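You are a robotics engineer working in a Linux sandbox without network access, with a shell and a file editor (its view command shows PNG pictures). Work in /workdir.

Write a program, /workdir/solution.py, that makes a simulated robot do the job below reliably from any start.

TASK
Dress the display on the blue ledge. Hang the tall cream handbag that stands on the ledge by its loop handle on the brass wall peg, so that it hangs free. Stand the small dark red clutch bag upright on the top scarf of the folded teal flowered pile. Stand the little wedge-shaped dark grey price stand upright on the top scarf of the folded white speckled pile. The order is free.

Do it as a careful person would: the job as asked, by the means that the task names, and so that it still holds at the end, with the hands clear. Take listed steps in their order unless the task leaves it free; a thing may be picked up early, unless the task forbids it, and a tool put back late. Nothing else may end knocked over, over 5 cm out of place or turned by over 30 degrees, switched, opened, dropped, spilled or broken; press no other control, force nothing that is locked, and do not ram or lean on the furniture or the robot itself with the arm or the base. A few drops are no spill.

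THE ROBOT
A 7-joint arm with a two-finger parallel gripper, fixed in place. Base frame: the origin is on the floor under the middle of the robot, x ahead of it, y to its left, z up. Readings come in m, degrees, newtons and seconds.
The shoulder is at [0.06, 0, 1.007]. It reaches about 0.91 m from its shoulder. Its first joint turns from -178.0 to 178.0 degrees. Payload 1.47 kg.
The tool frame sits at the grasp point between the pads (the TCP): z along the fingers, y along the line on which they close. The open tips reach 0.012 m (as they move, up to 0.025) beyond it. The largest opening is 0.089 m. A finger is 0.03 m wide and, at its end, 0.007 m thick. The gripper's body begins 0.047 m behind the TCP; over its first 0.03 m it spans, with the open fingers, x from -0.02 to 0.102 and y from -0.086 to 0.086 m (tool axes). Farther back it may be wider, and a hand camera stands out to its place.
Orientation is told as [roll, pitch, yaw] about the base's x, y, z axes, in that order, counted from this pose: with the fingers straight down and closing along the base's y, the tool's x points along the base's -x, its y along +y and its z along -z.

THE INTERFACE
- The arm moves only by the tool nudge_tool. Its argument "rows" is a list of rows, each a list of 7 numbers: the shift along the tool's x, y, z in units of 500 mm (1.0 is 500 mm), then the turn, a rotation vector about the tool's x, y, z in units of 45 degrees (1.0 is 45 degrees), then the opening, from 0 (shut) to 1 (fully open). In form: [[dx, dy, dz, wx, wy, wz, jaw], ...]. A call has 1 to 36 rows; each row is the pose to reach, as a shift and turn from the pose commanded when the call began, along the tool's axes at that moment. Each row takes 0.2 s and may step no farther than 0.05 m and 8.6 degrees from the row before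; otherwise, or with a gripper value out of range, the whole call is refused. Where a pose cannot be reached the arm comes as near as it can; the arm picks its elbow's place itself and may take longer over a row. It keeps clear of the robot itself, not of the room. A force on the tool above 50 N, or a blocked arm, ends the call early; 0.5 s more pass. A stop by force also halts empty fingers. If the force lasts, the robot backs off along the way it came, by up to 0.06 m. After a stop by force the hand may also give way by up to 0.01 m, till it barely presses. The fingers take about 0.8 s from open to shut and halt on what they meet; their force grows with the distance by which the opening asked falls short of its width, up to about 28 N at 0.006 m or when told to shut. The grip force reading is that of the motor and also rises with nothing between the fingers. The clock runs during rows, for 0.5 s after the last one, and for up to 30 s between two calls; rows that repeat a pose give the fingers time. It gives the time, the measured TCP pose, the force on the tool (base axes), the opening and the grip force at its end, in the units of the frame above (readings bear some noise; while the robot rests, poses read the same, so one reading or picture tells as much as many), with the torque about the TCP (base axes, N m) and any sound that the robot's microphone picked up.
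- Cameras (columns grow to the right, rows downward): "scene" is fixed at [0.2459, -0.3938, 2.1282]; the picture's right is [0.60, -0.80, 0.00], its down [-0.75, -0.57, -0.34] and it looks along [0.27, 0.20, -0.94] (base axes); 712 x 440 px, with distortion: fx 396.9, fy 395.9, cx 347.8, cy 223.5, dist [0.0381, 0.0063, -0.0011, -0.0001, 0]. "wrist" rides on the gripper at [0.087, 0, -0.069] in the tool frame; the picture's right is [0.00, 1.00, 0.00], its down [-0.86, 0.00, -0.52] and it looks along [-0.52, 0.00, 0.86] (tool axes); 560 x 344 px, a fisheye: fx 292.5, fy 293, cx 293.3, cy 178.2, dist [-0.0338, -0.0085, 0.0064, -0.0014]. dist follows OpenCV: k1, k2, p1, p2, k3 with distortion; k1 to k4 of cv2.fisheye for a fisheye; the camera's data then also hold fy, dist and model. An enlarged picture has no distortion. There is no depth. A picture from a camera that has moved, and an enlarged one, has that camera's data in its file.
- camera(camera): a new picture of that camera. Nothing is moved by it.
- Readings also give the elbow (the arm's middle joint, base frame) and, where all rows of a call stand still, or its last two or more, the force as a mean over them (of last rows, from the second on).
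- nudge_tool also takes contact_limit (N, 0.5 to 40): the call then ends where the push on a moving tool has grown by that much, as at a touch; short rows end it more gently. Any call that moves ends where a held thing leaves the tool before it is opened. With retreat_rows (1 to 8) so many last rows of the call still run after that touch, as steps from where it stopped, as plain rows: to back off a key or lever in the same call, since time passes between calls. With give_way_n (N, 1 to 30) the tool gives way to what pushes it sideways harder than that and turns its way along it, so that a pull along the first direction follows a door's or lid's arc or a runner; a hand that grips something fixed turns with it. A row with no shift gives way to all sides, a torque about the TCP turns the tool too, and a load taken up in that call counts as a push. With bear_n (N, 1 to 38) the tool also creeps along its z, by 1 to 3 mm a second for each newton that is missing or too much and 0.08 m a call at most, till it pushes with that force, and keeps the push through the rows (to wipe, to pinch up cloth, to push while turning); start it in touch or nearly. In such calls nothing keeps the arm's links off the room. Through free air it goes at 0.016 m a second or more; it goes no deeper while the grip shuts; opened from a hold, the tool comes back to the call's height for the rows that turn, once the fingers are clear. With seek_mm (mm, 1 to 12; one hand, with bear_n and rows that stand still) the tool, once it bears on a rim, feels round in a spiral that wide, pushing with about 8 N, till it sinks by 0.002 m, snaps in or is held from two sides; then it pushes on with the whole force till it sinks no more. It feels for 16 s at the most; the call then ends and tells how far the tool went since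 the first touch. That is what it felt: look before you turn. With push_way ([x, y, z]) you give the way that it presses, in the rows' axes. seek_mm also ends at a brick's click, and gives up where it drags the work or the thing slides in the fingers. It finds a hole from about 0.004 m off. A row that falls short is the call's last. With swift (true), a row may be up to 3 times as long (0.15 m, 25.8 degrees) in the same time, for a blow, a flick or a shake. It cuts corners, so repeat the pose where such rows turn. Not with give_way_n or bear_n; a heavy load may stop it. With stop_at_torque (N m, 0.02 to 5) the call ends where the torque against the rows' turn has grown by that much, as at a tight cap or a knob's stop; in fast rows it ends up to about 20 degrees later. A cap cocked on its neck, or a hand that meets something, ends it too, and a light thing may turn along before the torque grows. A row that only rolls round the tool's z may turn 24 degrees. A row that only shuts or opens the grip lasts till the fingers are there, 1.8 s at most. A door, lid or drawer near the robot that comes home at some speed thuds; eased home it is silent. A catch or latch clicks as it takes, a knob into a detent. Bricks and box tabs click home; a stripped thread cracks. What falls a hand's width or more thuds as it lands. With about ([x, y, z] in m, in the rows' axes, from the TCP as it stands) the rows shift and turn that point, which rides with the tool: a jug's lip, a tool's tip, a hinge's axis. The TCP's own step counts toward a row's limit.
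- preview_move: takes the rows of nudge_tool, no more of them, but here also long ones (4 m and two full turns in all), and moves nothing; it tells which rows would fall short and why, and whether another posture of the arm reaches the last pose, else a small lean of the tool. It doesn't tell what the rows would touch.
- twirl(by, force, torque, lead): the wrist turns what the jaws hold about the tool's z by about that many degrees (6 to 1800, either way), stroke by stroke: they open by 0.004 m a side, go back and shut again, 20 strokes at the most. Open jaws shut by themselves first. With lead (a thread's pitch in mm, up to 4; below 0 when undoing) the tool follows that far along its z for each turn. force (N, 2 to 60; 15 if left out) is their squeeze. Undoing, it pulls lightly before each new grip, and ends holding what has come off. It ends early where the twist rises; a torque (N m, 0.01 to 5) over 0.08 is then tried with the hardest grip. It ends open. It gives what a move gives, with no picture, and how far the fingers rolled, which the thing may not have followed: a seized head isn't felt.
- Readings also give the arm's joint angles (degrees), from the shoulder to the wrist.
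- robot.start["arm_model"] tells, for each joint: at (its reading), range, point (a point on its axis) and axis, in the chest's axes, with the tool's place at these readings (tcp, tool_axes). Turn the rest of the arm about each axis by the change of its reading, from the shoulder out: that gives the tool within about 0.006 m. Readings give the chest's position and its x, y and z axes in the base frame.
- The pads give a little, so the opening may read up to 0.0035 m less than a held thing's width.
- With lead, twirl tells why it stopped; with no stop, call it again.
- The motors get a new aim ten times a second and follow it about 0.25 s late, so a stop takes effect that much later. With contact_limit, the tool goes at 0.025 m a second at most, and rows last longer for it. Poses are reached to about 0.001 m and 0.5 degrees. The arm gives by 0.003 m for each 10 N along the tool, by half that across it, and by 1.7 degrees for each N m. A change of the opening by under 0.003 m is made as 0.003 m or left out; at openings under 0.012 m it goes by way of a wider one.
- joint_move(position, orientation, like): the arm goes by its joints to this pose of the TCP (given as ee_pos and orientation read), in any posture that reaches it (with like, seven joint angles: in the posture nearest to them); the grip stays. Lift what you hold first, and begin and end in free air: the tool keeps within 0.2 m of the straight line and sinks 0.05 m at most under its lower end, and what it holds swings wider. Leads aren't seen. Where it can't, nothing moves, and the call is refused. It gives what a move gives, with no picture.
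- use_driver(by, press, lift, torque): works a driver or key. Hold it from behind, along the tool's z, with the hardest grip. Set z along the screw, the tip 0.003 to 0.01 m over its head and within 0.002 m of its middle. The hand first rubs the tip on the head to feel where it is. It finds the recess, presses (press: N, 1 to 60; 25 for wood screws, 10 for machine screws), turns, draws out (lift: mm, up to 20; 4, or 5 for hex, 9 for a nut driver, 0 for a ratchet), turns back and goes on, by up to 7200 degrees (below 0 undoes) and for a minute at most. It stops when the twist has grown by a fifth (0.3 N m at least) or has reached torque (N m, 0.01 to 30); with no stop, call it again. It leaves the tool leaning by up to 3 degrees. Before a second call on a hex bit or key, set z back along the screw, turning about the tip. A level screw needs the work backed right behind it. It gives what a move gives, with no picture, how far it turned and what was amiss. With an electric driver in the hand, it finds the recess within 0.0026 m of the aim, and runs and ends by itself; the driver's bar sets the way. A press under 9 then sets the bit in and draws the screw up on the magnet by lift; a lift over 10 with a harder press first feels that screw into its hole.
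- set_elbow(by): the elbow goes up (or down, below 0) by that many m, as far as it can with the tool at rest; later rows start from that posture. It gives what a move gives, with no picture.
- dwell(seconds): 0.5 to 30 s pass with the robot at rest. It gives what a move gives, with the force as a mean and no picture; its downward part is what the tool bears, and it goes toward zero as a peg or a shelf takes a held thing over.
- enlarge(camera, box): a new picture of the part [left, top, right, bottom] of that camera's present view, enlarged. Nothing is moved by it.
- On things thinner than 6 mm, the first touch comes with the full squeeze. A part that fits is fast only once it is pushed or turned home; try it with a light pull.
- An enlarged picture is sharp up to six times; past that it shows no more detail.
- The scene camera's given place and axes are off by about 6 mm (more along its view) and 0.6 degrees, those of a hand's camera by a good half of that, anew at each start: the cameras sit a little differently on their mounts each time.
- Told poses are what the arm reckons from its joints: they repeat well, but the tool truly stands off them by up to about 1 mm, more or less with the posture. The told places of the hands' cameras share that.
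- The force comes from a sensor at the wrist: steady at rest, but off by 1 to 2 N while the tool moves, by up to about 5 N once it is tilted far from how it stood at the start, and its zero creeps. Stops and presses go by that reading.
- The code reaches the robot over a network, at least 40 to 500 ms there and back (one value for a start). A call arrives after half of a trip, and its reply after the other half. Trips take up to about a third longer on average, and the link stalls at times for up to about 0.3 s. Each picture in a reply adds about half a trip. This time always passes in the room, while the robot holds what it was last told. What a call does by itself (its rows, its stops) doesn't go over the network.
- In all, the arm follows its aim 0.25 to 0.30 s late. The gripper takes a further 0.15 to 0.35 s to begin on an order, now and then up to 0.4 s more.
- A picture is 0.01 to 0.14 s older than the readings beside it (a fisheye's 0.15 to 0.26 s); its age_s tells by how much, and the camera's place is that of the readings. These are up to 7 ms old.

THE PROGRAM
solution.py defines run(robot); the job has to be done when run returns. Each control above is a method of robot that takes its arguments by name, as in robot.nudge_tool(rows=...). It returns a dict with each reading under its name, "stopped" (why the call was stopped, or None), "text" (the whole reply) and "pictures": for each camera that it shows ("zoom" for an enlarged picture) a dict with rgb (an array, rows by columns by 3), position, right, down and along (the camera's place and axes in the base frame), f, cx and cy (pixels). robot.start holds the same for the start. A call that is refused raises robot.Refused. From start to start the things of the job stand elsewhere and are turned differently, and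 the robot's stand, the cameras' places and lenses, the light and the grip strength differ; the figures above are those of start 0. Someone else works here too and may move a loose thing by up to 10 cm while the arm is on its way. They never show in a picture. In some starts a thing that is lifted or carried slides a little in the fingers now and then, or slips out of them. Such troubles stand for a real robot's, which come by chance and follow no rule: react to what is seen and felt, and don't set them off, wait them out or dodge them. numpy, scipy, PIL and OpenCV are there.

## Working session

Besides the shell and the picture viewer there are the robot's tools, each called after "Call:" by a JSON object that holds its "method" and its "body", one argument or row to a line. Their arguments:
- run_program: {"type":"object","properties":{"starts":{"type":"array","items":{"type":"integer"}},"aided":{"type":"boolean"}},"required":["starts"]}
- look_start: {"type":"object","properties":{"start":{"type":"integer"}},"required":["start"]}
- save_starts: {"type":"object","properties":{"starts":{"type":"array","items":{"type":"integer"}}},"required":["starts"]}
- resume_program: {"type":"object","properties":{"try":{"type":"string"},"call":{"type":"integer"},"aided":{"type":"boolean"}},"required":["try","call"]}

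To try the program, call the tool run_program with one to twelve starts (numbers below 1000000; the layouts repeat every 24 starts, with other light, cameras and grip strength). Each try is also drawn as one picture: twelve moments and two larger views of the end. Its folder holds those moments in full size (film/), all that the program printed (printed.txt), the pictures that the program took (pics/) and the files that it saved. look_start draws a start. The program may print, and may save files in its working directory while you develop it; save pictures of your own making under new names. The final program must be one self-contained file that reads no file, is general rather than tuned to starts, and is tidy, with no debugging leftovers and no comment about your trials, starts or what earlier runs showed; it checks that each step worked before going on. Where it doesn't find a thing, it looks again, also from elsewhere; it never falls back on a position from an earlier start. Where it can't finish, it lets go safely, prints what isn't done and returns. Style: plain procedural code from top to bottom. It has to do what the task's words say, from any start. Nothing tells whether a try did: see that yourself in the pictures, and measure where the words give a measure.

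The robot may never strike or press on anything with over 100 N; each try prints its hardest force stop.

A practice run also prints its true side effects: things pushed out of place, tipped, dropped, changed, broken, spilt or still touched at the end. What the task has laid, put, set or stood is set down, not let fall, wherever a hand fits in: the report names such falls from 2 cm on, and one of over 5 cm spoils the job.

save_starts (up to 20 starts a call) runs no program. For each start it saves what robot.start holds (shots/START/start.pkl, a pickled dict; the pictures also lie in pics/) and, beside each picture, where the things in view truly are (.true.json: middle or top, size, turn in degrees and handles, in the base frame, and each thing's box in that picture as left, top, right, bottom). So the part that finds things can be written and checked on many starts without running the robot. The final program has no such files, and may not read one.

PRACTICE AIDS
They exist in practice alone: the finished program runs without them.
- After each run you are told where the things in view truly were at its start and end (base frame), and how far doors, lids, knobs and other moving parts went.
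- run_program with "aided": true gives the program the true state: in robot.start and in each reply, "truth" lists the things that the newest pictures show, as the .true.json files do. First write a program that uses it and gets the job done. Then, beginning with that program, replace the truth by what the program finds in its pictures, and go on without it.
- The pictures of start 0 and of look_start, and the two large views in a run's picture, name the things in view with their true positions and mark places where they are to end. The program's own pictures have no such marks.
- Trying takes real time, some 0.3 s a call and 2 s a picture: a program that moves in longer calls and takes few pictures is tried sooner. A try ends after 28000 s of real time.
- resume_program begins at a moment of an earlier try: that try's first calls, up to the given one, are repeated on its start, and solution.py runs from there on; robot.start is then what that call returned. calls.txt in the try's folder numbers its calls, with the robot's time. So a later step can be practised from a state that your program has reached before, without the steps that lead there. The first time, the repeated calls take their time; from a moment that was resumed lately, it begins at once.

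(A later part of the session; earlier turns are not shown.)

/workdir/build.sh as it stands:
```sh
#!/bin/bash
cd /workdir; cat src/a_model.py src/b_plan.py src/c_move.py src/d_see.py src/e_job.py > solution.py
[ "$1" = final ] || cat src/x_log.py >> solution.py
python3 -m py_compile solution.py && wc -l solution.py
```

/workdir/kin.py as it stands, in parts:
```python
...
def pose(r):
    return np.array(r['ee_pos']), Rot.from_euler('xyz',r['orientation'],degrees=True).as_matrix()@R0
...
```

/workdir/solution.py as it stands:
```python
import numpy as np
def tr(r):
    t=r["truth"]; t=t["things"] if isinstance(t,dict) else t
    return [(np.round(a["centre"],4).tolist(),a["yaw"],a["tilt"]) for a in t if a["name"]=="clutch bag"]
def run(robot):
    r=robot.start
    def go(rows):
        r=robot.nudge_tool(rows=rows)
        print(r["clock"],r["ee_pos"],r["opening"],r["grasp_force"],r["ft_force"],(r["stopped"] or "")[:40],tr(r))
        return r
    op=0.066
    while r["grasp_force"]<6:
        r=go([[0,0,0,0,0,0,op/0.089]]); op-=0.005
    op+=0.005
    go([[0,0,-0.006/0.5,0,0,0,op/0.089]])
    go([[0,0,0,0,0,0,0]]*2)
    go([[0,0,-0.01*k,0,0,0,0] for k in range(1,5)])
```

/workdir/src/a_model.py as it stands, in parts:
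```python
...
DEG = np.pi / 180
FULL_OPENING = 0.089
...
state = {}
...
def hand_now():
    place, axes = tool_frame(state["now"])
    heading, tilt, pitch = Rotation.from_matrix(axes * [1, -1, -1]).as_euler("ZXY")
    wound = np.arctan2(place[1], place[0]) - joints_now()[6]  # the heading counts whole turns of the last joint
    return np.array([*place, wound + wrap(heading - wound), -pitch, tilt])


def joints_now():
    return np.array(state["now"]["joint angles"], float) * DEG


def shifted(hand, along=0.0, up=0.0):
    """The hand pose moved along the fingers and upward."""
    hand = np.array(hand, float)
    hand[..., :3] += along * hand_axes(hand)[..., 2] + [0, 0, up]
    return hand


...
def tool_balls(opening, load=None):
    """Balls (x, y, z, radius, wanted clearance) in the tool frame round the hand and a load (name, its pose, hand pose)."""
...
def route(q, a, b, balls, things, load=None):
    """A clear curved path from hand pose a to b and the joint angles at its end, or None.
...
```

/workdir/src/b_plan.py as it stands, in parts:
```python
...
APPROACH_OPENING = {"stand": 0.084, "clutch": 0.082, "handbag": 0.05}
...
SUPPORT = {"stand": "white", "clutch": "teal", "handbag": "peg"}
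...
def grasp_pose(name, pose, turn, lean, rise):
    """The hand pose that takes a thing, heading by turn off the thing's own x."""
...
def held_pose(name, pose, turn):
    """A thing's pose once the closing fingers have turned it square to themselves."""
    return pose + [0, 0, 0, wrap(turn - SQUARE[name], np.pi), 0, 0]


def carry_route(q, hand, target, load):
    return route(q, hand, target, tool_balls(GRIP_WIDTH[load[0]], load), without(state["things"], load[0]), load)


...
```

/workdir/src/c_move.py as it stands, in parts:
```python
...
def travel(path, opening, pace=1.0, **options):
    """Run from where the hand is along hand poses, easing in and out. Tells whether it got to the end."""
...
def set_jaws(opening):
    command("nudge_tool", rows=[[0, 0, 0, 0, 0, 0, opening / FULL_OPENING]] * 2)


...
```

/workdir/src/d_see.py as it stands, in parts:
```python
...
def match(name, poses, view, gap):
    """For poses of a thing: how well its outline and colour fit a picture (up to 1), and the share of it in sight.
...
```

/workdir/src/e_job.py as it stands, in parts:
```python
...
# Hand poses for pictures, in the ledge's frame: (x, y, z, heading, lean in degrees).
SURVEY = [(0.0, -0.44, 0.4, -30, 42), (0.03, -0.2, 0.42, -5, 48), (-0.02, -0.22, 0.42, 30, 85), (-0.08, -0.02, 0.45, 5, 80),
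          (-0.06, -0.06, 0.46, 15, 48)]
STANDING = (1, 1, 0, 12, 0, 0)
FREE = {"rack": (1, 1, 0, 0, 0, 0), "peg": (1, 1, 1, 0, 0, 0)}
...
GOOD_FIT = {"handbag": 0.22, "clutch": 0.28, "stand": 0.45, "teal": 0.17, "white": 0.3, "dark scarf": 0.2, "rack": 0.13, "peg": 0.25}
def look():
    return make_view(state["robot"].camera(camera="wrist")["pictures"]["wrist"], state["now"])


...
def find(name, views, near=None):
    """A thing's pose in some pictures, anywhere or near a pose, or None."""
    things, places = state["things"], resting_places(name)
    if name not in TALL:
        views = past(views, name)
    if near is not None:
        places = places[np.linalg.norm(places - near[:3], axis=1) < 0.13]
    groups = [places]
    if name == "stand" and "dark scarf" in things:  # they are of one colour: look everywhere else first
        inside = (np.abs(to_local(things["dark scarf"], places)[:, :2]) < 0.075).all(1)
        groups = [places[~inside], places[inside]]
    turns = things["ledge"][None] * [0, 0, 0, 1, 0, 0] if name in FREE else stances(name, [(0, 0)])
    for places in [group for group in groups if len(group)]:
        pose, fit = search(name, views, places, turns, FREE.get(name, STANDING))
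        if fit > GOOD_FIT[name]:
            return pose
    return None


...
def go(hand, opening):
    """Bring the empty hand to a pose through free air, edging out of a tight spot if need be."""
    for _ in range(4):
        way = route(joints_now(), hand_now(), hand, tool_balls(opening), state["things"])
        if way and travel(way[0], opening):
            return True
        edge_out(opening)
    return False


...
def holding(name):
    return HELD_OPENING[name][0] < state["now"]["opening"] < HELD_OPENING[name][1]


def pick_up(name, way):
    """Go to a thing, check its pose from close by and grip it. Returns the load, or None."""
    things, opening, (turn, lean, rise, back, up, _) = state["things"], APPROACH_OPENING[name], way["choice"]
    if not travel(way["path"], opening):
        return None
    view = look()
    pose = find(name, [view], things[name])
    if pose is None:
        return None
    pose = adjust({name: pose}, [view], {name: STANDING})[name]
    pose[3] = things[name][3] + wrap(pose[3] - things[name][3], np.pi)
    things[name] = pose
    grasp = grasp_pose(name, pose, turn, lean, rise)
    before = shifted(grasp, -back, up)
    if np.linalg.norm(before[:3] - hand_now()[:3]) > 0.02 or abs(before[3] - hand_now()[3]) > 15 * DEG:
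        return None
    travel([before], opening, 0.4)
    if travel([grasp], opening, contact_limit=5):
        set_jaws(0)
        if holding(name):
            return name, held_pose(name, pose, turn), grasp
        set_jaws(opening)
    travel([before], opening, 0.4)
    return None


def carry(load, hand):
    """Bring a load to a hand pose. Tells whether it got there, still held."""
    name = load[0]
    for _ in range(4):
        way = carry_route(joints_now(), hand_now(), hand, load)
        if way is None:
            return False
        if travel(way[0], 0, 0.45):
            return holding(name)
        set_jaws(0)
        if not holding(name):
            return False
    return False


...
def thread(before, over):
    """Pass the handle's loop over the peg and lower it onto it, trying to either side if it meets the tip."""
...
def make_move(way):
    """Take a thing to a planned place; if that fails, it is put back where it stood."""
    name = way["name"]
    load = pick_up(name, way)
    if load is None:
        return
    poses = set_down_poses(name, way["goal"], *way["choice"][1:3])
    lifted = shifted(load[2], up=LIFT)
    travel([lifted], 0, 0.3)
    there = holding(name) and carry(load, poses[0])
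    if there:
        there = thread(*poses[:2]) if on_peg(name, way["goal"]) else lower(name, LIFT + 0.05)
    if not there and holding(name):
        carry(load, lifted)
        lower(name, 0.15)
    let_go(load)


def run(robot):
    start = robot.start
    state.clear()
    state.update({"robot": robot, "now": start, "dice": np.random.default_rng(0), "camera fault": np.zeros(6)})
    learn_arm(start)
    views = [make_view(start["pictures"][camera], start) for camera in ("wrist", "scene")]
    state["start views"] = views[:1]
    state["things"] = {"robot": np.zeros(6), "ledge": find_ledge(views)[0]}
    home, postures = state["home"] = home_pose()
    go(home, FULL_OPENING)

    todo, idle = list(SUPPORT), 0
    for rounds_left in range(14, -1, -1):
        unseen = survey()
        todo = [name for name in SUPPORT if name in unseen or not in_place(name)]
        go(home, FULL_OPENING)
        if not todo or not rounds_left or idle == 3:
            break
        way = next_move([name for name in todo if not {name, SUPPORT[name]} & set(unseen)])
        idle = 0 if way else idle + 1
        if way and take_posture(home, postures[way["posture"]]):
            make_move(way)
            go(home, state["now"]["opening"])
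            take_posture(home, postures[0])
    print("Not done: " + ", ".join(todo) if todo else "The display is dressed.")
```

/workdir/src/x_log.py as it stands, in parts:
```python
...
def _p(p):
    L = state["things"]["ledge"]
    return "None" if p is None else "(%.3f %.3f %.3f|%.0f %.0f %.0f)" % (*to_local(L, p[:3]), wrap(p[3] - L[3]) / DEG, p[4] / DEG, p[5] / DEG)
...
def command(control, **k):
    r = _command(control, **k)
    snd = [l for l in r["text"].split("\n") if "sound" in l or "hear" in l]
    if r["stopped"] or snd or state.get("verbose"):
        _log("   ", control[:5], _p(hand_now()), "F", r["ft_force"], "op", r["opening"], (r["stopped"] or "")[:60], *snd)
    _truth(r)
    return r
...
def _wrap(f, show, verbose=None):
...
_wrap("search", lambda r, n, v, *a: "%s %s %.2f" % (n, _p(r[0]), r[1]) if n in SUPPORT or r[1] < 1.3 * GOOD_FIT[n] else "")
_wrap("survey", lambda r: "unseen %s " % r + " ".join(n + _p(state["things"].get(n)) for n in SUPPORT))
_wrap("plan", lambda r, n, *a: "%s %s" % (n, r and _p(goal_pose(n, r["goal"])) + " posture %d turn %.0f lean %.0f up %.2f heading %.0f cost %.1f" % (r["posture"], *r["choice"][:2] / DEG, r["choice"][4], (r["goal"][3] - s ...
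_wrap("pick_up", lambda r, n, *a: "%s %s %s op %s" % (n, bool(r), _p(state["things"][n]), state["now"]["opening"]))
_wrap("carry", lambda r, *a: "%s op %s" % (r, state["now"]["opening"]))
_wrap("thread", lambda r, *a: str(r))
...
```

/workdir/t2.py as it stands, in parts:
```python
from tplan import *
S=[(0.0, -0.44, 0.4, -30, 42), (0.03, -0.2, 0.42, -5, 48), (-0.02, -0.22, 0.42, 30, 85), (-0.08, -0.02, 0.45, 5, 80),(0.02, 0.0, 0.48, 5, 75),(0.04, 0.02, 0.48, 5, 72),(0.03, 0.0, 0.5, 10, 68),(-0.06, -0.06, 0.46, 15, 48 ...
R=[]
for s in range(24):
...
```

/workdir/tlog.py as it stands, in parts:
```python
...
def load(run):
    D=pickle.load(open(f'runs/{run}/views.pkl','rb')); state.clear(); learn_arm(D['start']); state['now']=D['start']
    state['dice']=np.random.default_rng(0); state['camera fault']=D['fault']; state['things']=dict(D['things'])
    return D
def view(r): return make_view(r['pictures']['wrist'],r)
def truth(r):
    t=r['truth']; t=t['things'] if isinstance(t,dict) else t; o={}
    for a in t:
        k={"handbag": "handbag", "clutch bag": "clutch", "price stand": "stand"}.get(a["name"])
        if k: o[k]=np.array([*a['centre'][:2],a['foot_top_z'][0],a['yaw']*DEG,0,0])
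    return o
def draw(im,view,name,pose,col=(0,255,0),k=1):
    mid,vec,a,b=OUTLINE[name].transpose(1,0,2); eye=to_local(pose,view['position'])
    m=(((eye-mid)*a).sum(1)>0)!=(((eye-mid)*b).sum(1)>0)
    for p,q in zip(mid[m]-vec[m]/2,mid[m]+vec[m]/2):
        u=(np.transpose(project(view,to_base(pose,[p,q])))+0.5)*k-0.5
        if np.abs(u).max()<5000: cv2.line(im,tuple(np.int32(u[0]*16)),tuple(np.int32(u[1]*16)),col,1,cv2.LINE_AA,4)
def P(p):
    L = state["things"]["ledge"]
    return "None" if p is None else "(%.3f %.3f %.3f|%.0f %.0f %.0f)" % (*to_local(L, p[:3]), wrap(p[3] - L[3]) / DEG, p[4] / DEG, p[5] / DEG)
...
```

```bash
cd /workdir && python3 - <<'EOF'
import re
p='src/e_job.py'; s=open(p).read()
s=s.replace("(-0.08, -0.02, 0.45, 5, 80),\n          (-0.06, -0.06, 0.46, 15, 48)]","(0.03, 0.0, 0.5, 10, 68),\n          (-0.04, -0.06, 0.46, 15, 46)]")
s=s.replace('''        if fit > GOOD_FIT[name]:
            return pose
    return None
''','''        if fit > GOOD_FIT[name] and (name != "peg" or sum(fit_at(name, pose, view)[0] > 0.15 for view in views) > 1):
            return pose
    return None


def fit_at(name, pose, view):
    """How well a picture shows a thing within a few mm of a pose, and the share of it in sight."""
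    fits, shares = match(name, pose + state["dice"].uniform(-0.005, 0.005, (60, 6)) * FREE.get(name, STANDING), view, 0.004)
    return fits.max(), np.median(shares)


def still_there(name):
    """Whether a new picture leaves no doubt that a thing stands where it was found."""
    fit, share = fit_at(name, state["things"][name], look())
    return fit > 1.1 * GOOD_FIT[name] or share < 0.25
''')
old=s[s.index("def pick_up"):s.index("def carry(")]
new='''def grip(name):
    """Shut the fingers. A tapered thing is eased off its ground in a light grip first, or they would wedge it down."""
    if name == "clutch":
        for opening in np.arange(0.066, 0.03, -0.005):
            if set_jaws(opening)["grasp_force"] > 6:
                break
        travel([shifted(hand_now(), up=0.006)], opening)
    set_jaws(0)


def pick_up(name, way):
    """Go to a thing, make sure that it has not been moved meanwhile and grip it. Returns the load, or None."""
    pose, opening, (turn, lean, rise, *_) = state["things"][name], APPROACH_OPENING[name], way["choice"]
    grasp, before = grasp_pose(name, pose, turn, lean, rise), way["path"][-1]
    confirmed = np.linalg.norm(state["doubted"].pop(name, np.ones(3)) - pose[:3]) < 0.012  # by a survey since the last doubt
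    if not travel(way["path"], opening):
        return None
    if name == "handbag":  # it stands below the camera's view
        go(before - [0, 0, 0, 0, 20 * DEG, 0], opening)
    there = still_there(name) or confirmed
    if there and go(before, opening) and travel([grasp], opening, contact_limit=5):
        there = still_there(name) or confirmed
        if there:
            grip(name)
            if holding(name):
                return name, held_pose(name, pose, turn), grasp
            set_jaws(opening)
    if not there:
        state["doubted"][name] = pose[:3]
    travel([before], opening, 0.4)
    return None


'''
s=s.replace(old,new)
s=s.replace('''    for _ in range(4):
        way = carry_route(joints_now(), hand_now(), hand, load)
        if way is None:
            return False
        if travel(way[0], 0, 0.45):''','''    for _ in range(6):
        way = carry_route(joints_now(), hand_now(), hand, load)
        if way and travel(way[0], 0, 0.45):''')
s=s.replace('''    for _ in range(4):
        way = route(joints_now(), hand_now(), hand, tool_balls(opening), state["things"])''','''    for _ in range(4):
        if np.abs(hand - hand_now()).max() < 0.006:
            return True
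        way = route(joints_now(), hand_now(), hand, tool_balls(opening), state["things"])''')
s=s.replace('''"camera fault": np.zeros(6)})''','''"camera fault": np.zeros(6), "doubted": {}})''')
s=s.replace('''    if there:
        there = thread(*poses[:2])''','''    if there:
        look()
        there = thread(*poses[:2])''')
open(p,'w').write(s)
p='src/c_move.py'; s=open(p).read()
s=s.replace('''    command("nudge_tool", rows=[[0, 0, 0, 0, 0, 0, opening / FULL_OPENING]] * 2)''','''    return command("nudge_tool", rows=[[0, 0, 0, 0, 0, 0, opening / FULL_OPENING]] * 2)''')
open(p,'w').write(s)
p='src/x_log.py'; s=open(p).read()
s=s.replace('''_wrap("carry",''','''_wrap("fit_at", lambda r, n, *a: "%s %.2f share %.2f" % (n, *r) if n != "peg" else "")
_wrap("carry",''')
s=s.replace('''" ".join(n + _p(state["things"].get(n)) for n in SUPPORT))''','''" ".join(n + _p(state["things"].get(n)) for n in [*SUPPORT, "peg"]))''')
open(p,'w').write(s)
EOF
./build.sh && cat > summ.py <<'EOF'
import sys,glob,re
for d in sorted(glob.glob('runs/%s_start*'%sys.argv[1]),key=lambda d:int(d.split('start')[1])):
    L=open(d+'/log.txt').read().split('\n'); out=[]
    for i,l in enumerate(L):
        w=l.split()
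        if len(w)<2: continue
        if w[1]=='plan' and w[3]=='None': out.append('noplan-'+w[2][:2])
        elif w[1]=='pick_up': out.append('%s%s'%(w[2][:2].upper(),'' if w[3]=='True' else '-nopick'))
        elif w[1]=='fit_at': out.append('%s'%w[3][1:])
        elif 'left the tool' in l: out.append('SLIP@'+w[0])
        elif 'passed its limit' in l: out.append('FORCE@'+w[0])
        elif w[1] in('carry','thread') and w[2]=='False': out.append(w[1]+'-fail')
        elif w[1]=='route': out.append('noroute')
        elif w[1]=='take_posture': out.append('noposture')
        elif w[1]=='survey' and w[3]!='[]': out.append('unseen'+l[l.index('['):l.index(']')+1].replace("'",''))
    print(d[5:],L[-2].split()[0]+'s',open(d+'/printed.txt').read().strip()[-60:],'|',' '.join(out)[:420])
EOF
```

```text
1152 solution.py
```

Call:
{"method": "run_program", "body": {
  "starts": [79,80,81,82,83,84,85,86],
  "aided": true
}}

```text
start 79: the program ran to its end; ended at 302 s after 130 calls; force stops 0; side effects: none; picture: runs/016_start79/film.png
truly, at the start (base frame, m): handbag middle [0.508, 0.148, 1.048], turned -40.0 degrees; brass scarf peg top [0.76, 0.1, 1.28], turned 0.0 degrees; price stand middle [0.775, -0.1, 0.886], turned -119.0 degrees; folded scarf middle [0.53, -0.555, 0.885], turned -2.0 degrees; clutch bag middle [0.54, -0.04, 0.92], turned 0.0 degrees; folded scarf middle [0.511, -0.41, 0.905], turned 4.0 degrees
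truly, at the end (base frame, m): handbag middle [0.745, 0.1, 1.122], turned -91.0 degrees; brass scarf peg top [0.76, 0.1, 1.28], turned 0.0 degrees; price stand middle [0.532, -0.561, 0.906], turned -142.0 degrees; folded scarf middle [0.53, -0.555, 0.885], turned -2.0 degrees; clutch bag middle [0.517, -0.406, 0.96], turned 0.0 degrees; folded scarf middle [0.511, -0.41, 0.905], turned 4.0 degrees; silk scarf middle [0.598, -0.339, 1.039], its own corners [[0.545, -0.358, 0.956], [0.645, -0.356, 0.954], [0.651, -0.32, 0.958], [0.551, -0.322, 0.957]], 14% lying open; tote bag middle [0.63, -0.3, 1.664], turned -49.0 degrees
The display is dressed.

start 80: the program ran to its end; ended at 294 s after 130 calls; force stops 0; side effects: none; picture: runs/016_start80/film.png
truly, at the start (base frame, m): handbag middle [0.468, 0.17, 1.048], turned 9.0 degrees; brass scarf peg top [0.71, 0.05, 1.28], turned 0.0 degrees; price stand middle [0.614, -0.201, 0.886], turned 64.0 degrees; folded scarf middle [0.48, -0.605, 0.885], turned -2.0 degrees; clutch bag middle [0.489, -0.081, 0.92], turned 4.0 degrees; folded scarf middle [0.461, -0.46, 0.905], turned 4.0 degrees; tote bag middle [0.58, -0.35, 1.664], turned -49.0 degrees
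truly, at the end (base frame, m): handbag middle [0.679, -0.038, 0.906], turned 40.0 degrees; brass scarf peg top [0.71, 0.05, 1.28], turned 0.0 degrees; price stand middle [0.481, -0.608, 0.906], turned 38.0 degrees; folded scarf middle [0.48, -0.605, 0.885], turned -2.0 degrees; clutch bag middle [0.468, -0.457, 0.96], turned 1.0 degrees; folded scarf middle [0.461, -0.46, 0.905], turned 4.0 degrees; silk scarf middle [0.548, -0.389, 1.039], its own corners [[0.495, -0.408, 0.956], [0.595, -0.406, 0.954], [0.601, -0.37, 0.958], [0.501, -0.372, 0.957]], 14% lying open; tote bag middle [0.58, -0.35, 1.664], turned -49.0 degrees
Not done: handbag

start 81: the program ran to its end; ended at 233 s after 100 calls; force stops 1, the hardest at 50 N; side effects: none; picture: runs/016_start81/film.png
truly, at the start (base frame, m): handbag middle [0.605, 0.176, 1.048], turned -94.0 degrees; brass scarf peg top [0.76, 0.05, 1.28], turned 0.0 degrees; price stand middle [0.771, -0.15, 0.886], turned 21.0 degrees; folded scarf middle [0.53, -0.605, 0.885], turned -2.0 degrees; clutch bag middle [0.54, -0.09, 0.92], turned 0.0 degrees; folded scarf middle [0.511, -0.46, 0.905], turned 4.0 degrees
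truly, at the end (base frame, m): handbag middle [0.746, 0.051, 1.122], turned -108.0 degrees; brass scarf peg top [0.76, 0.05, 1.28], turned 0.0 degrees; price stand middle [0.529, -0.607, 0.906], turned 37.0 degrees; folded scarf middle [0.53, -0.605, 0.885], turned -2.0 degrees; clutch bag middle [0.514, -0.46, 0.96], turned 1.0 degrees; folded scarf middle [0.511, -0.46, 0.905], turned 4.0 degrees; silk scarf middle [0.598, -0.389, 1.039], its own corners [[0.545, -0.408, 0.956], [0.645, -0.406, 0.954], [0.651, -0.37, 0.958], [0.551, -0.372, 0.957]], 14% lying open
The display is dressed.

start 82: the program ran to its end; ended at 473 s after 173 calls; force stops 0; side effects: none; picture: runs/016_start82/film.png
truly, at the start (base frame, m): handbag middle [0.498, 0.139, 1.048], turned -44.0 degrees; price stand middle [0.747, -0.153, 0.886], turned 118.0 degrees; folded scarf middle [0.53, -0.555, 0.885], turned -2.0 degrees; clutch bag middle [0.54, -0.04, 0.92], turned 0.0 degrees; folded scarf middle [0.511, -0.41, 0.905], turned 4.0 degrees
truly, at the end (base frame, m): handbag middle [0.748, 0.1, 1.122], turned -90.0 degrees; price stand middle [0.531, -0.56, 0.906], turned 53.0 degrees; folded scarf middle [0.53, -0.555, 0.885], turned -2.0 degrees; clutch bag middle [0.517, -0.412, 0.96], turned -11.0 degrees; folded scarf middle [0.511, -0.41, 0.905], turned 4.0 degrees; silk scarf middle [0.598, -0.339, 1.039], its own corners [[0.545, -0.358, 0.956], [0.645, -0.356, 0.954], [0.651, -0.32, 0.958], [0.551, -0.322, 0.957]], 14% lying open; tote bag middle [0.63, -0.3, 1.664], turned -49.0 degrees
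The display is dressed.

start 83: the program ran to its end; ended at 316 s after 122 calls; force stops 0; side effects: none; picture: runs/016_start83/film.png
truly, at the start (base frame, m): handbag middle [0.575, 0.105, 1.048], turned 66.0 degrees; brass scarf peg top [0.76, 0.0, 1.28], turned 0.0 degrees; price stand middle [0.686, -0.223, 0.886], turned 20.0 degrees; folded scarf middle [0.53, -0.655, 0.885], turned -2.0 degrees; clutch bag middle [0.54, -0.14, 0.92], turned 0.0 degrees; folded scarf middle [0.511, -0.51, 0.905], turned 4.0 degrees
truly, at the end (base frame, m): handbag middle [0.747, 0.0, 1.122], turned 90.0 degrees; brass scarf peg top [0.76, 0.0, 1.28], turned 0.0 degrees; price stand middle [0.531, -0.665, 0.906], turned 35.0 degrees; folded scarf middle [0.53, -0.655, 0.885], turned -2.0 degrees; clutch bag middle [0.517, -0.511, 0.96], turned -1.0 degrees; folded scarf middle [0.512, -0.509, 0.905], turned 4.0 degrees
The display is dressed.

start 84: the program ran to its end; ended at 309 s after 121 calls; force stops 0; side effects: scarf black was pushed out of place; picture: runs/016_start84/film.png
truly, at the start (base frame, m): handbag middle [0.552, 0.215, 1.048], turned -111.0 degrees; brass scarf peg top [0.76, 0.1, 1.28], turned 0.0 degrees; price stand middle [0.692, -0.183, 0.886], turned -57.0 degrees; folded scarf middle [0.53, -0.555, 0.885], turned -2.0 degrees; clutch bag middle [0.559, -0.015, 0.92], turned -158.0 degrees; folded scarf middle [0.511, -0.41, 0.905], turned 4.0 degrees
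truly, at the end (base frame, m): handbag middle [0.746, 0.101, 1.122], turned -108.0 degrees; brass scarf peg top [0.76, 0.1, 1.28], turned 0.0 degrees; price stand middle [0.532, -0.557, 0.906], turned -143.0 degrees; folded scarf middle [0.53, -0.555, 0.885], turned -2.0 degrees; clutch bag middle [0.518, -0.407, 0.96], turned -179.0 degrees; folded scarf middle [0.512, -0.41, 0.905], turned 4.0 degrees; silk scarf middle [0.598, -0.339, 1.039], its own corners [[0.545, -0.358, 0.956], [0.645, -0.356, 0.954], [0.651, -0.32, 0.958], [0.551, -0.322, 0.957]], 14% lying open; tote bag middle [0.63, -0.3, 1.664], turned -49.0 degrees
The display is dressed.

start 85: the program ran to its end; ended at 246 s after 100 calls; force stops 1, the hardest at 50 N; side effects: none; picture: runs/016_start85/film.png
truly, at the start (base frame, m): handbag middle [0.526, 0.114, 1.048], turned -111.0 degrees; brass scarf peg top [0.76, 0.05, 1.28], turned 0.0 degrees; price stand middle [0.728, -0.161, 0.886], turned 6.0 degrees; folded scarf middle [0.53, -0.605, 0.885], turned -2.0 degrees; clutch bag middle [0.54, -0.09, 0.92], turned 0.0 degrees; folded scarf middle [0.511, -0.46, 0.905], turned 4.0 degrees
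truly, at the end (base frame, m): handbag middle [0.746, 0.05, 1.122], turned -91.0 degrees; brass scarf peg top [0.76, 0.05, 1.28], turned 0.0 degrees; price stand middle [0.53, -0.613, 0.906], turned 36.0 degrees; folded scarf middle [0.53, -0.605, 0.885], turned -2.0 degrees; clutch bag middle [0.516, -0.458, 0.96], turned 2.0 degrees; folded scarf middle [0.511, -0.46, 0.905], turned 4.0 degrees; silk scarf middle [0.598, -0.389, 1.039], its own corners [[0.545, -0.408, 0.956], [0.645, -0.406, 0.954], [0.651, -0.37, 0.958], [0.551, -0.372, 0.957]], 14% lying open
The display is dressed.

start 86: the program ran to its end; ended at 625 s after 248 calls; force stops 0; side effects: none; picture: runs/016_start86/film.png
truly, at the start (base frame, m): handbag middle [0.503, 0.148, 1.048], turned 128.0 degrees; brass scarf peg top [0.71, 0.05, 1.28], turned 0.0 degrees; price stand middle [0.732, -0.173, 0.886], turned -38.0 degrees; folded scarf middle [0.48, -0.605, 0.885], turned -2.0 degrees; clutch bag middle [0.497, -0.054, 0.92], turned 1.0 degrees; folded scarf middle [0.461, -0.46, 0.905], turned 4.0 degrees; tote bag middle [0.58, -0.35, 1.664], turned -49.0 degrees
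truly, at the end (base frame, m): handbag middle [0.696, 0.05, 1.122], turned 90.0 degrees; brass scarf peg top [0.71, 0.05, 1.28], turned 0.0 degrees; price stand middle [0.481, -0.609, 0.906], turned -128.0 degrees; folded scarf middle [0.48, -0.605, 0.885], turned -2.0 degrees; clutch bag middle [0.465, -0.453, 0.96], turned 1.0 degrees; folded scarf middle [0.462, -0.46, 0.905], turned 4.0 degrees; silk scarf middle [0.548, -0.389, 1.039], its own corners [[0.495, -0.408, 0.956], [0.595, -0.406, 0.954], [0.601, -0.37, 0.958], [0.501, -0.372, 0.957]], 14% lying open; tote bag middle [0.58, -0.35, 1.664], turned -49.0 degrees
The display is dressed.
```

```bash
cd /workdir && python3 summ.py 016
```

```text
016_start79 294.3s The display is dressed. | .91 .86 ST .46 .46 CL noroute noroute noroute noroute .33 .07 HA-nopick noroute noroute noroute noroute .35 .07 HA
016_start80 285.0s Not done: handbag | .64 .52 ST .63 .43 SLIP@114.8 CL .26 .35 HA SLIP@192.2 carry-fail unseen[handbag] unseen[handbag] unseen[handbag] unseen[handbag]
016_start81 224.5s The display is dressed. | .89 .70 ST .59 .45 SLIP@116.9 FORCE@118.9 CL .30 .33 HA
016_start82 460.6s The display is dressed. | .77 .19 ST-nopick .79 .84 ST SLIP@118.1 carry-fail .84 .88 ST .73 .47 SLIP@257.9 CL noroute noroute noroute noroute .47 .08 HA-nopick noroute noroute noroute noroute .11 .05 HA
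016_start83 305.5s The display is dressed. | .83 .69 ST .60 .52 SLIP@132.5 CL .38 .09 HA-nopick .38 .09 HA
016_start84 300.6s The display is dressed. | .69 .53 ST .64 .42 SLIP@127.4 CL .27 .08 HA-nopick .29 .42 HA
016_start85 237.3s The display is dressed. | .86 .71 ST .57 .53 FORCE@124.4 CL .36 .52 HA
016_start86 615.7s The display is dressed. | .82 .85 ST .60 .42 CL noroute noroute noroute noroute .42 .06 HA-nopick noroute noroute noroute noroute .33 .07 HA SLIP@283.4 carry-fail .47 ST-nopick unseen[white] .30 .08 HA-nopick .32 .07 HA SLIP@450.5 .33 .08 HA-nopick .29 .08 HA
```

```bash
cd /workdir && f(){ echo "== $1"; awk -v a=$2 -v b=$3 '$1>=a && $1<=b' runs/016_start$1/log.txt | grep -v -E "search|route NONE" | cut -c1-135; }; f 80 186 200; f 81 108 121; f 85 116 127; f 82 108 123; f 86 276 292; f 86 446 458
```

```text
== 80
 186.1     nudge (0.089 0.128 0.375|7 75 0) F [-0.1, -0.5, -3.0] op 0.0082 
 186.1       TRUE handbag [0.091, 0.129, 0.2] 6 0
 192.2     nudge (0.224 -0.000 0.454|66 75 0) F [-0.2, -0.6, 0.3] op 0.0 stopped in row 27: the held thing left the tool; the command h
 192.2       TRUE handbag [0.24, 0.011, 0.182] 67 12
 193.3     nudge (0.224 0.000 0.454|66 75 0) F [-0.1, -0.6, 0.4] op 0.0 
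 193.3       TRUE handbag [0.304, -0.083, 0.036] 40 91
 193.3 carry False op 0.0 
 194.3     nudge (0.224 0.000 0.454|66 75 0) F [-0.2, -0.6, 0.5] op 0.0 
 196.4     nudge (0.193 -0.071 0.495|66 75 -0) F [0.2, -0.9, 0.2] op 0.0 
 196.4 make_move end 
== 81
 110.0     nudge (0.119 -0.130 0.071|0 7 -0) F [-0.4, -0.2, 0.2] op 0.0815 
 110.0 fit_at clutch 0.45 share 0.79 
 111.5     nudge (0.119 -0.130 0.072|0 7 -0) F [-0.4, -0.2, 0.2] op 0.0655 
 112.9     nudge (0.119 -0.131 0.072|0 7 -0) F [-0.4, -0.3, 0.3] op 0.0605 
 114.3     nudge (0.119 -0.131 0.073|0 7 0) F [0.0, -0.7, 2.3] op 0.0562 
 115.7     nudge (0.119 -0.131 0.073|0 7 0) F [-0.7, -0.5, 4.2] op 0.0523 
 116.9     nudge (0.119 -0.130 0.077|0 7 -0) F [-0.3, 0.1, -1.7] op 0.0523 stopped in row 1: the held thing left the tool; the commande
 116.9       TRUE clutch [0.119, -0.128, 0.052] 0 3
 118.9     nudge (0.118 -0.131 0.075|0 7 0) F [-0.2, 0.0, -2.1] op 0.0425 stopped in row 2: the force on the tool passed its limit at 
 118.9 pick_up clutch True (0.117 -0.130 0.000|180 0 0) op 0.0425 
 120.6     nudge (0.120 -0.131 0.095|0 7 -0) F [-0.4, 0.0, -1.9] op 0.0421 
 120.6       TRUE clutch [0.12, -0.128, 0.071] 0 4
== 85
 116.2     nudge (0.118 -0.129 0.071|-0 7 -0) F [0.3, -0.1, 0.4] op 0.0822 
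 116.2 fit_at clutch 0.53 share 0.76 
 118.2     nudge (0.118 -0.129 0.071|-0 7 -0) F [0.3, -0.1, 0.5] op 0.066 
 119.4     nudge (0.118 -0.129 0.071|-0 7 -0) F [0.3, -0.4, 0.6] op 0.0608 
 120.9     nudge (0.118 -0.129 0.071|-0 7 -0) F [0.5, -0.2, 1.8] op 0.0567 
 122.9     nudge (0.118 -0.129 0.072|-0 7 0) F [-0.3, -0.3, 3.3] op 0.0524 
 124.4     nudge (0.118 -0.129 0.071|-0 7 0) F [0.1, 0.2, -2.0] op 0.0484 stopped in row 2: the force on the tool passed its limit at 
 125.2     nudge (0.118 -0.129 0.078|-0 7 0) F [0.2, 0.2, -1.7] op 0.048 
 125.2       TRUE clutch [0.118, -0.127, 0.058] 0 0
 126.7     nudge (0.118 -0.129 0.078|-0 7 0) F [0.3, 0.2, -1.9] op 0.0412 
 126.7 pick_up clutch True (0.116 -0.128 0.000|180 0 0) op 0.0412 
== 82
 109.8     nudge (0.374 -0.186 0.029|30 50 -0) F [-0.3, 0.2, 0.0] op 0.0842 
 109.8 fit_at stand 0.84 share 0.83 
 112.8     nudge (0.374 -0.186 0.029|30 50 -0) F [-0.2, -0.2, 0.2] op 0.066 
 112.8 pick_up stand True (0.380 -0.184 0.000|120 0 0) op 0.066 
 114.3     nudge (0.374 -0.187 0.050|31 50 0) F [-0.4, -0.2, -1.2] op 0.066 
 114.3       TRUE stand [0.378, -0.185, 0.038] 121 0
 118.1     nudge (0.343 -0.236 0.070|24 50 -0) F [-0.2, 0.1, 0.2] op 0.0 stopped in row 10: the held thing left the tool; the command
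 118.1       TRUE stand [0.364, -0.21, 0.016] 119 0
 119.4     nudge (0.343 -0.236 0.069|24 50 -0) F [-0.4, 0.0, 0.2] op 0.0 
 119.4 carry False op 0.0 
 120.8     nudge (0.343 -0.236 0.069|24 50 -0) F [-0.3, 0.0, 0.1] op 0.0 
== 86
 276.4     nudge (0.126 0.080 0.350|128 95 0) F [-0.1, 0.3, -0.1] op 0.0499 
 276.4 fit_at handbag 0.07 share 0.43 
 278.7     nudge (0.126 0.080 0.350|128 95 0) F [0.1, 0.7, 0.2] op 0.0082 
 278.7 pick_up handbag True (0.123 0.084 0.000|128 0 0) op 0.0082 
 280.0     nudge (0.127 0.080 0.373|129 95 -0) F [-0.1, 0.4, -3.5] op 0.0082 
 280.0       TRUE handbag [0.124, 0.086, 0.2] 129 1
 283.4     nudge (0.169 0.021 0.380|103 95 -0) F [-0.3, 0.4, -0.1] op 0.0 stopped in row 12: the held thing left the tool; the command
 283.4       TRUE handbag [0.133, 0.055, 0.178] 110 0
 284.5     nudge (0.169 0.021 0.380|103 95 -0) F [-0.3, 0.2, -0.1] op 0.0 
 284.5 carry False op 0.0 
 285.6     nudge (0.169 0.021 0.380|103 95 -0) F [-0.2, 0.2, -0.1] op 0.0 
 287.7     nudge (0.186 -0.057 0.394|103 95 -0) F [-0.4, 0.5, -0.2] op 0.0 
 287.7 make_move end 
== 86
 446.6     nudge (0.135 0.050 0.350|111 95 -0) F [0.0, 0.5, -0.2] op 0.0499 
 446.6 fit_at handbag 0.07 share 0.44 
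 448.8     nudge (0.135 0.050 0.351|111 95 -0) F [0.1, 1.1, -0.2] op 0.0082 
 448.8 pick_up handbag True (0.132 0.055 0.000|111 0 0) op 0.0082 
 450.5     nudge (0.134 0.049 0.373|111 95 0) F [-0.1, 0.4, -0.3] op 0.0 stopped in row 3: the held thing left the tool; the commande
 450.5       TRUE handbag [0.12, 0.061, 0.178] 108 0
 451.6     nudge (0.134 0.049 0.373|111 95 0) F [-0.1, 0.4, -0.3] op 0.0 
 453.8     nudge (0.163 -0.025 0.386|111 95 0) F [-0.1, 0.7, -0.2] op 0.0 
 453.8 make_move end 
```

```bash
cd /workdir && grep -v -E "search|route NONE|plan" runs/016_start84/log.txt | awk '$1<150' | cut -c1-125 | grep -v "TRUE fs"
```

```text
   6.2       TRUE handbag [0.15, 0.116, 0.178] -110 0
   6.2       TRUE stand [0.294, -0.28, 0.016] -56 0
   6.2       TRUE clutch [0.159, -0.114, 0.05] -157 0
  26.9 survey unseen [] stand(0.274 -0.277 0.000|123 0 0) clutch(0.139 -0.110 0.000|23 0 0) handbag(0.131 0.120 0.000|70 0 0)
  49.0     nudge (0.253 -0.292 0.104|33 20 -0) F [-0.2, 0.1, -0.6] op 0.084 
  49.0 fit_at stand 0.69 share 1.00 
  53.2     nudge (0.271 -0.279 0.028|33 20 -0) F [-0.4, 0.2, -0.6] op 0.084 
  53.2 fit_at stand 0.53 share 0.84 
  55.7     nudge (0.271 -0.279 0.029|33 20 -0) F [-0.6, 0.1, -0.5] op 0.0659 
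  55.7 pick_up stand True (0.274 -0.277 0.000|123 0 0) op 0.0659 
  57.0     nudge (0.271 -0.279 0.050|33 20 0) F [-0.2, -0.1, -1.2] op 0.0659 
  57.0       TRUE stand [0.274, -0.278, 0.038] -57 1
  64.7     nudge (0.041 -0.318 0.067|-13 20 0) F [-0.1, 0.5, -1.2] op 0.0659 
  64.7       TRUE stand [0.043, -0.319, 0.049] -103 1
  72.0     nudge (0.113 -0.651 0.070|-52 20 0) F [-0.1, 0.6, -0.8] op 0.0659 
  72.0       TRUE stand [0.114, -0.653, 0.052] -143 1
  72.0 carry True op 0.0659 
  74.2     nudge (0.113 -0.650 0.054|-52 20 0) F [-0.2, 0.8, 0.5] op 0.0659 stopped in row 4: the force on the tool changed b
  74.2       TRUE stand [0.115, -0.653, 0.036] -143 1
  74.2 lower True 
  75.9     nudge (0.113 -0.650 0.054|-52 20 0) F [0.0, 0.6, 0.3] op 0.0888 
  78.4     nudge (0.104 -0.639 0.152|-52 20 -0) F [0.0, 0.5, -0.1] op 0.0888 
  78.4 make_move end 
 100.9 survey unseen [] stand(0.116 -0.651 0.020|39 0 0) clutch(0.139 -0.110 0.000|22 0 0) handbag(0.131 0.119 0.000|70 0 0) 
 117.8     nudge (0.141 -0.110 0.161|22 7 0) F [-0.2, 0.1, -0.2] op 0.0819 
 117.8 fit_at clutch 0.64 share 1.00 
 122.4     nudge (0.142 -0.109 0.071|22 7 -0) F [-0.2, 0.0, -0.2] op 0.0819 
 122.4 fit_at clutch 0.42 share 0.74 
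 124.2     nudge (0.141 -0.110 0.071|22 7 -0) F [-0.4, 0.2, -0.2] op 0.0659 
 125.5     nudge (0.141 -0.109 0.071|22 7 -0) F [-0.5, 0.6, -0.1] op 0.0611 
 127.4     nudge (0.141 -0.109 0.071|22 7 0) F [-0.3, 0.0, 0.1] op 0.0656 stopped in row 2: the held thing left the tool; the
 127.4       TRUE clutch [0.141, -0.113, 0.05] -160 0
 129.2     nudge (0.140 -0.109 0.070|22 7 0) F [-0.3, 0.1, -0.2] op 0.052 
 130.7     nudge (0.140 -0.109 0.071|22 7 0) F [-0.2, 0.1, -0.2] op 0.048 
 132.5     nudge (0.141 -0.109 0.078|22 7 0) F [-0.3, 0.2, -1.7] op 0.0483 
 132.5       TRUE clutch [0.14, -0.112, 0.057] -159 5
 134.0     nudge (0.141 -0.109 0.078|22 7 0) F [0.0, 0.2, -0.6] op 0.0413 
 134.0 pick_up clutch True (0.139 -0.110 0.000|22 0 0) op 0.0413 
 135.1     nudge (0.141 -0.109 0.093|22 7 0) F [-0.3, 0.2, -2.3] op 0.0413 
 135.1       TRUE clutch [0.139, -0.112, 0.071] -159 4
 141.2     nudge (0.016 -0.339 0.131|23 7 0) F [-0.2, 0.1, -2.3] op 0.0387 
 141.2       TRUE clutch [0.018, -0.342, 0.095] -157 25
 146.1     nudge (0.102 -0.503 0.133|2 7 -0) F [-0.9, 0.1, 0.1] op 0.0387 
 146.1       TRUE clutch [0.099, -0.505, 0.102] -178 11
 146.1 carry True op 0.0387 
 147.8     nudge (0.103 -0.503 0.129|2 8 0) F [-0.1, 0.2, -2.2] op 0.0387 stopped in row 3: the force on the tool changed by 
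 147.8       TRUE clutch [0.099, -0.505, 0.098] -178 10
 147.8 lower True 
 149.3     nudge (0.103 -0.503 0.130|2 8 0) F [-0.1, 0.7, 0.1] op 0.0664 
 149.3       TRUE clutch [0.1, -0.502, 0.09] -179 0
```

View /workdir/runs/016_start84/film.png

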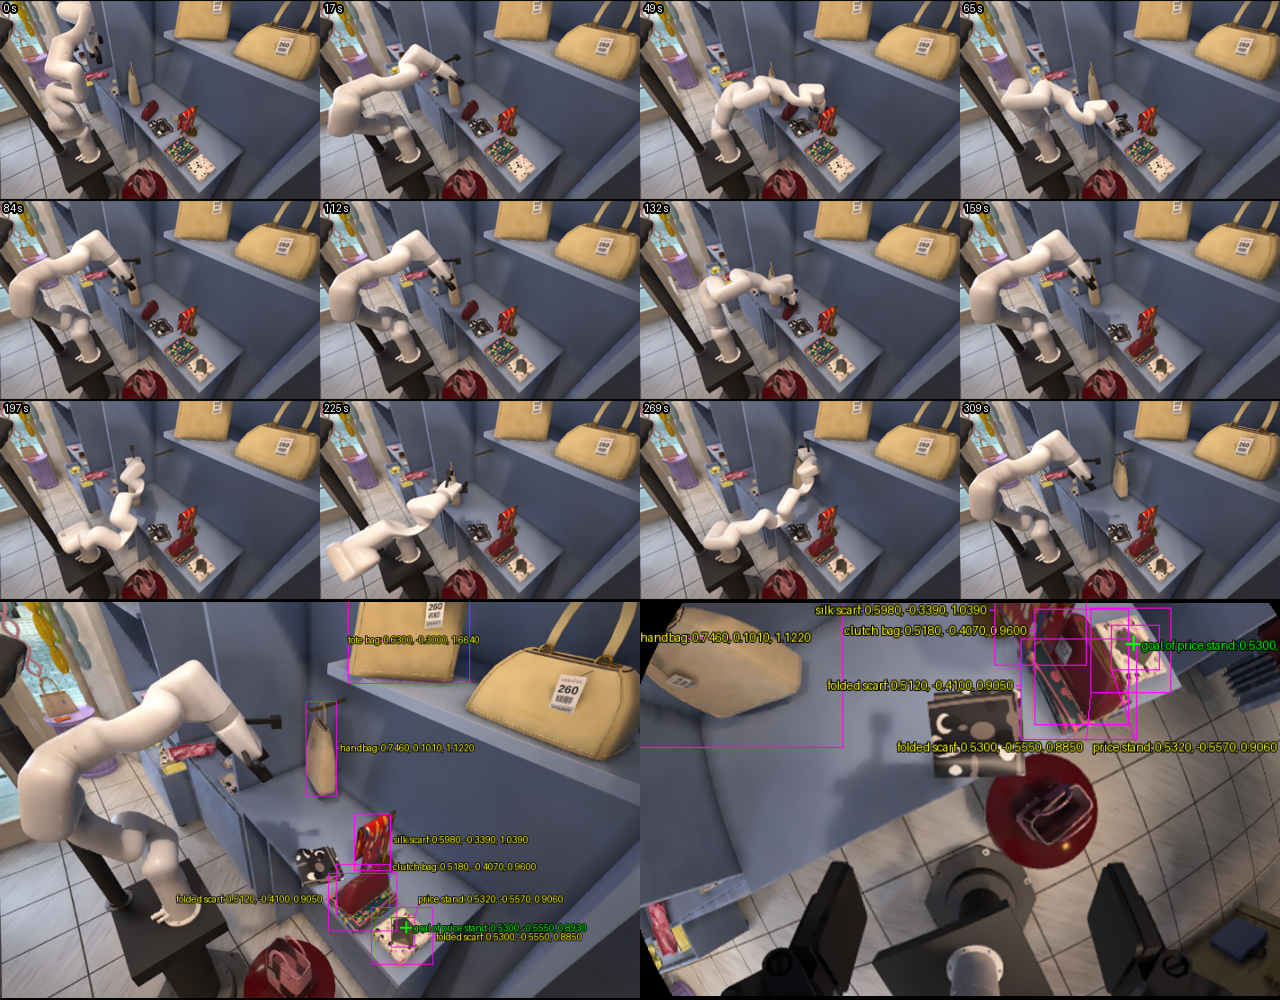

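```bash
cd /workdir && export OMP_NUM_THREADS=1 && cat > t1.py <<'EOF'
from tlog import *
ims=[]
for run in ('016_start79','016_start83','016_start85'):
    D=load(run)
    a=[r for r in D['views'] if abs(r['opening']-0.05)<0.0008][-1]; b=[r for r in D['views'] if r['opening']<0.02][-1]
    for r in (a,b):
        T=truth(r); v=view(r); im=cv2.cvtColor(v['rgb'],cv2.COLOR_RGB2BGR).copy()
        draw(im,v,'handbag',T['handbag']); draw(im,v,'peg',r['things']['peg'],(0,0,255)); ims.append(im)
        print(run,P(T['handbag']),P(r['things']['peg']),fit_at('peg',r['things']['peg'],v),fit_at('handbag',T['handbag'],v))
cv2.imwrite('v/a.png',np.vstack([np.hstack(ims[i:i+2]) for i in (0,2,4)]))
EOF
python3 t1.py
```

```text
016_start79 (0.082 0.056 0.000|-40 0 0) (0.255 0.009 0.411|0 0 0) (np.float64(0.0), np.float64(0.0)) (np.float64(0.12913828151903053), np.float64(0.4074137533329828))
016_start79 (0.224 0.011 0.098|-108 0 0) (0.255 0.009 0.411|0 0 0) (np.float64(0.9004894534556176), np.float64(0.7766260811388349)) (np.float64(0.0), np.float64(0.0))
016_start83 (0.153 0.116 0.000|66 0 0) (0.262 0.014 0.411|0 0 0) (np.float64(0.0), np.float64(0.0)) (np.float64(0.09456130531911741), np.float64(0.37619812578936385))
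016_start83 (0.231 0.010 0.099|66 0 0) (0.262 0.014 0.411|0 0 0) (np.float64(0.899344259384757), np.float64(0.7763618422402223)) (np.float64(0.0), np.float64(0.0))
016_start85 (0.102 0.077 0.000|-111 0 0) (0.258 0.014 0.410|0 0 0) (np.float64(0.0), np.float64(0.0)) (np.float64(0.5099338768188653), np.float64(0.5198791942592329))
016_start85 (0.228 0.015 0.098|-114 0 0) (0.258 0.014 0.410|0 0 0) (np.float64(0.9001111579475848), np.float64(0.7782884254086518)) (np.float64(0.0), np.float64(0.0))
```

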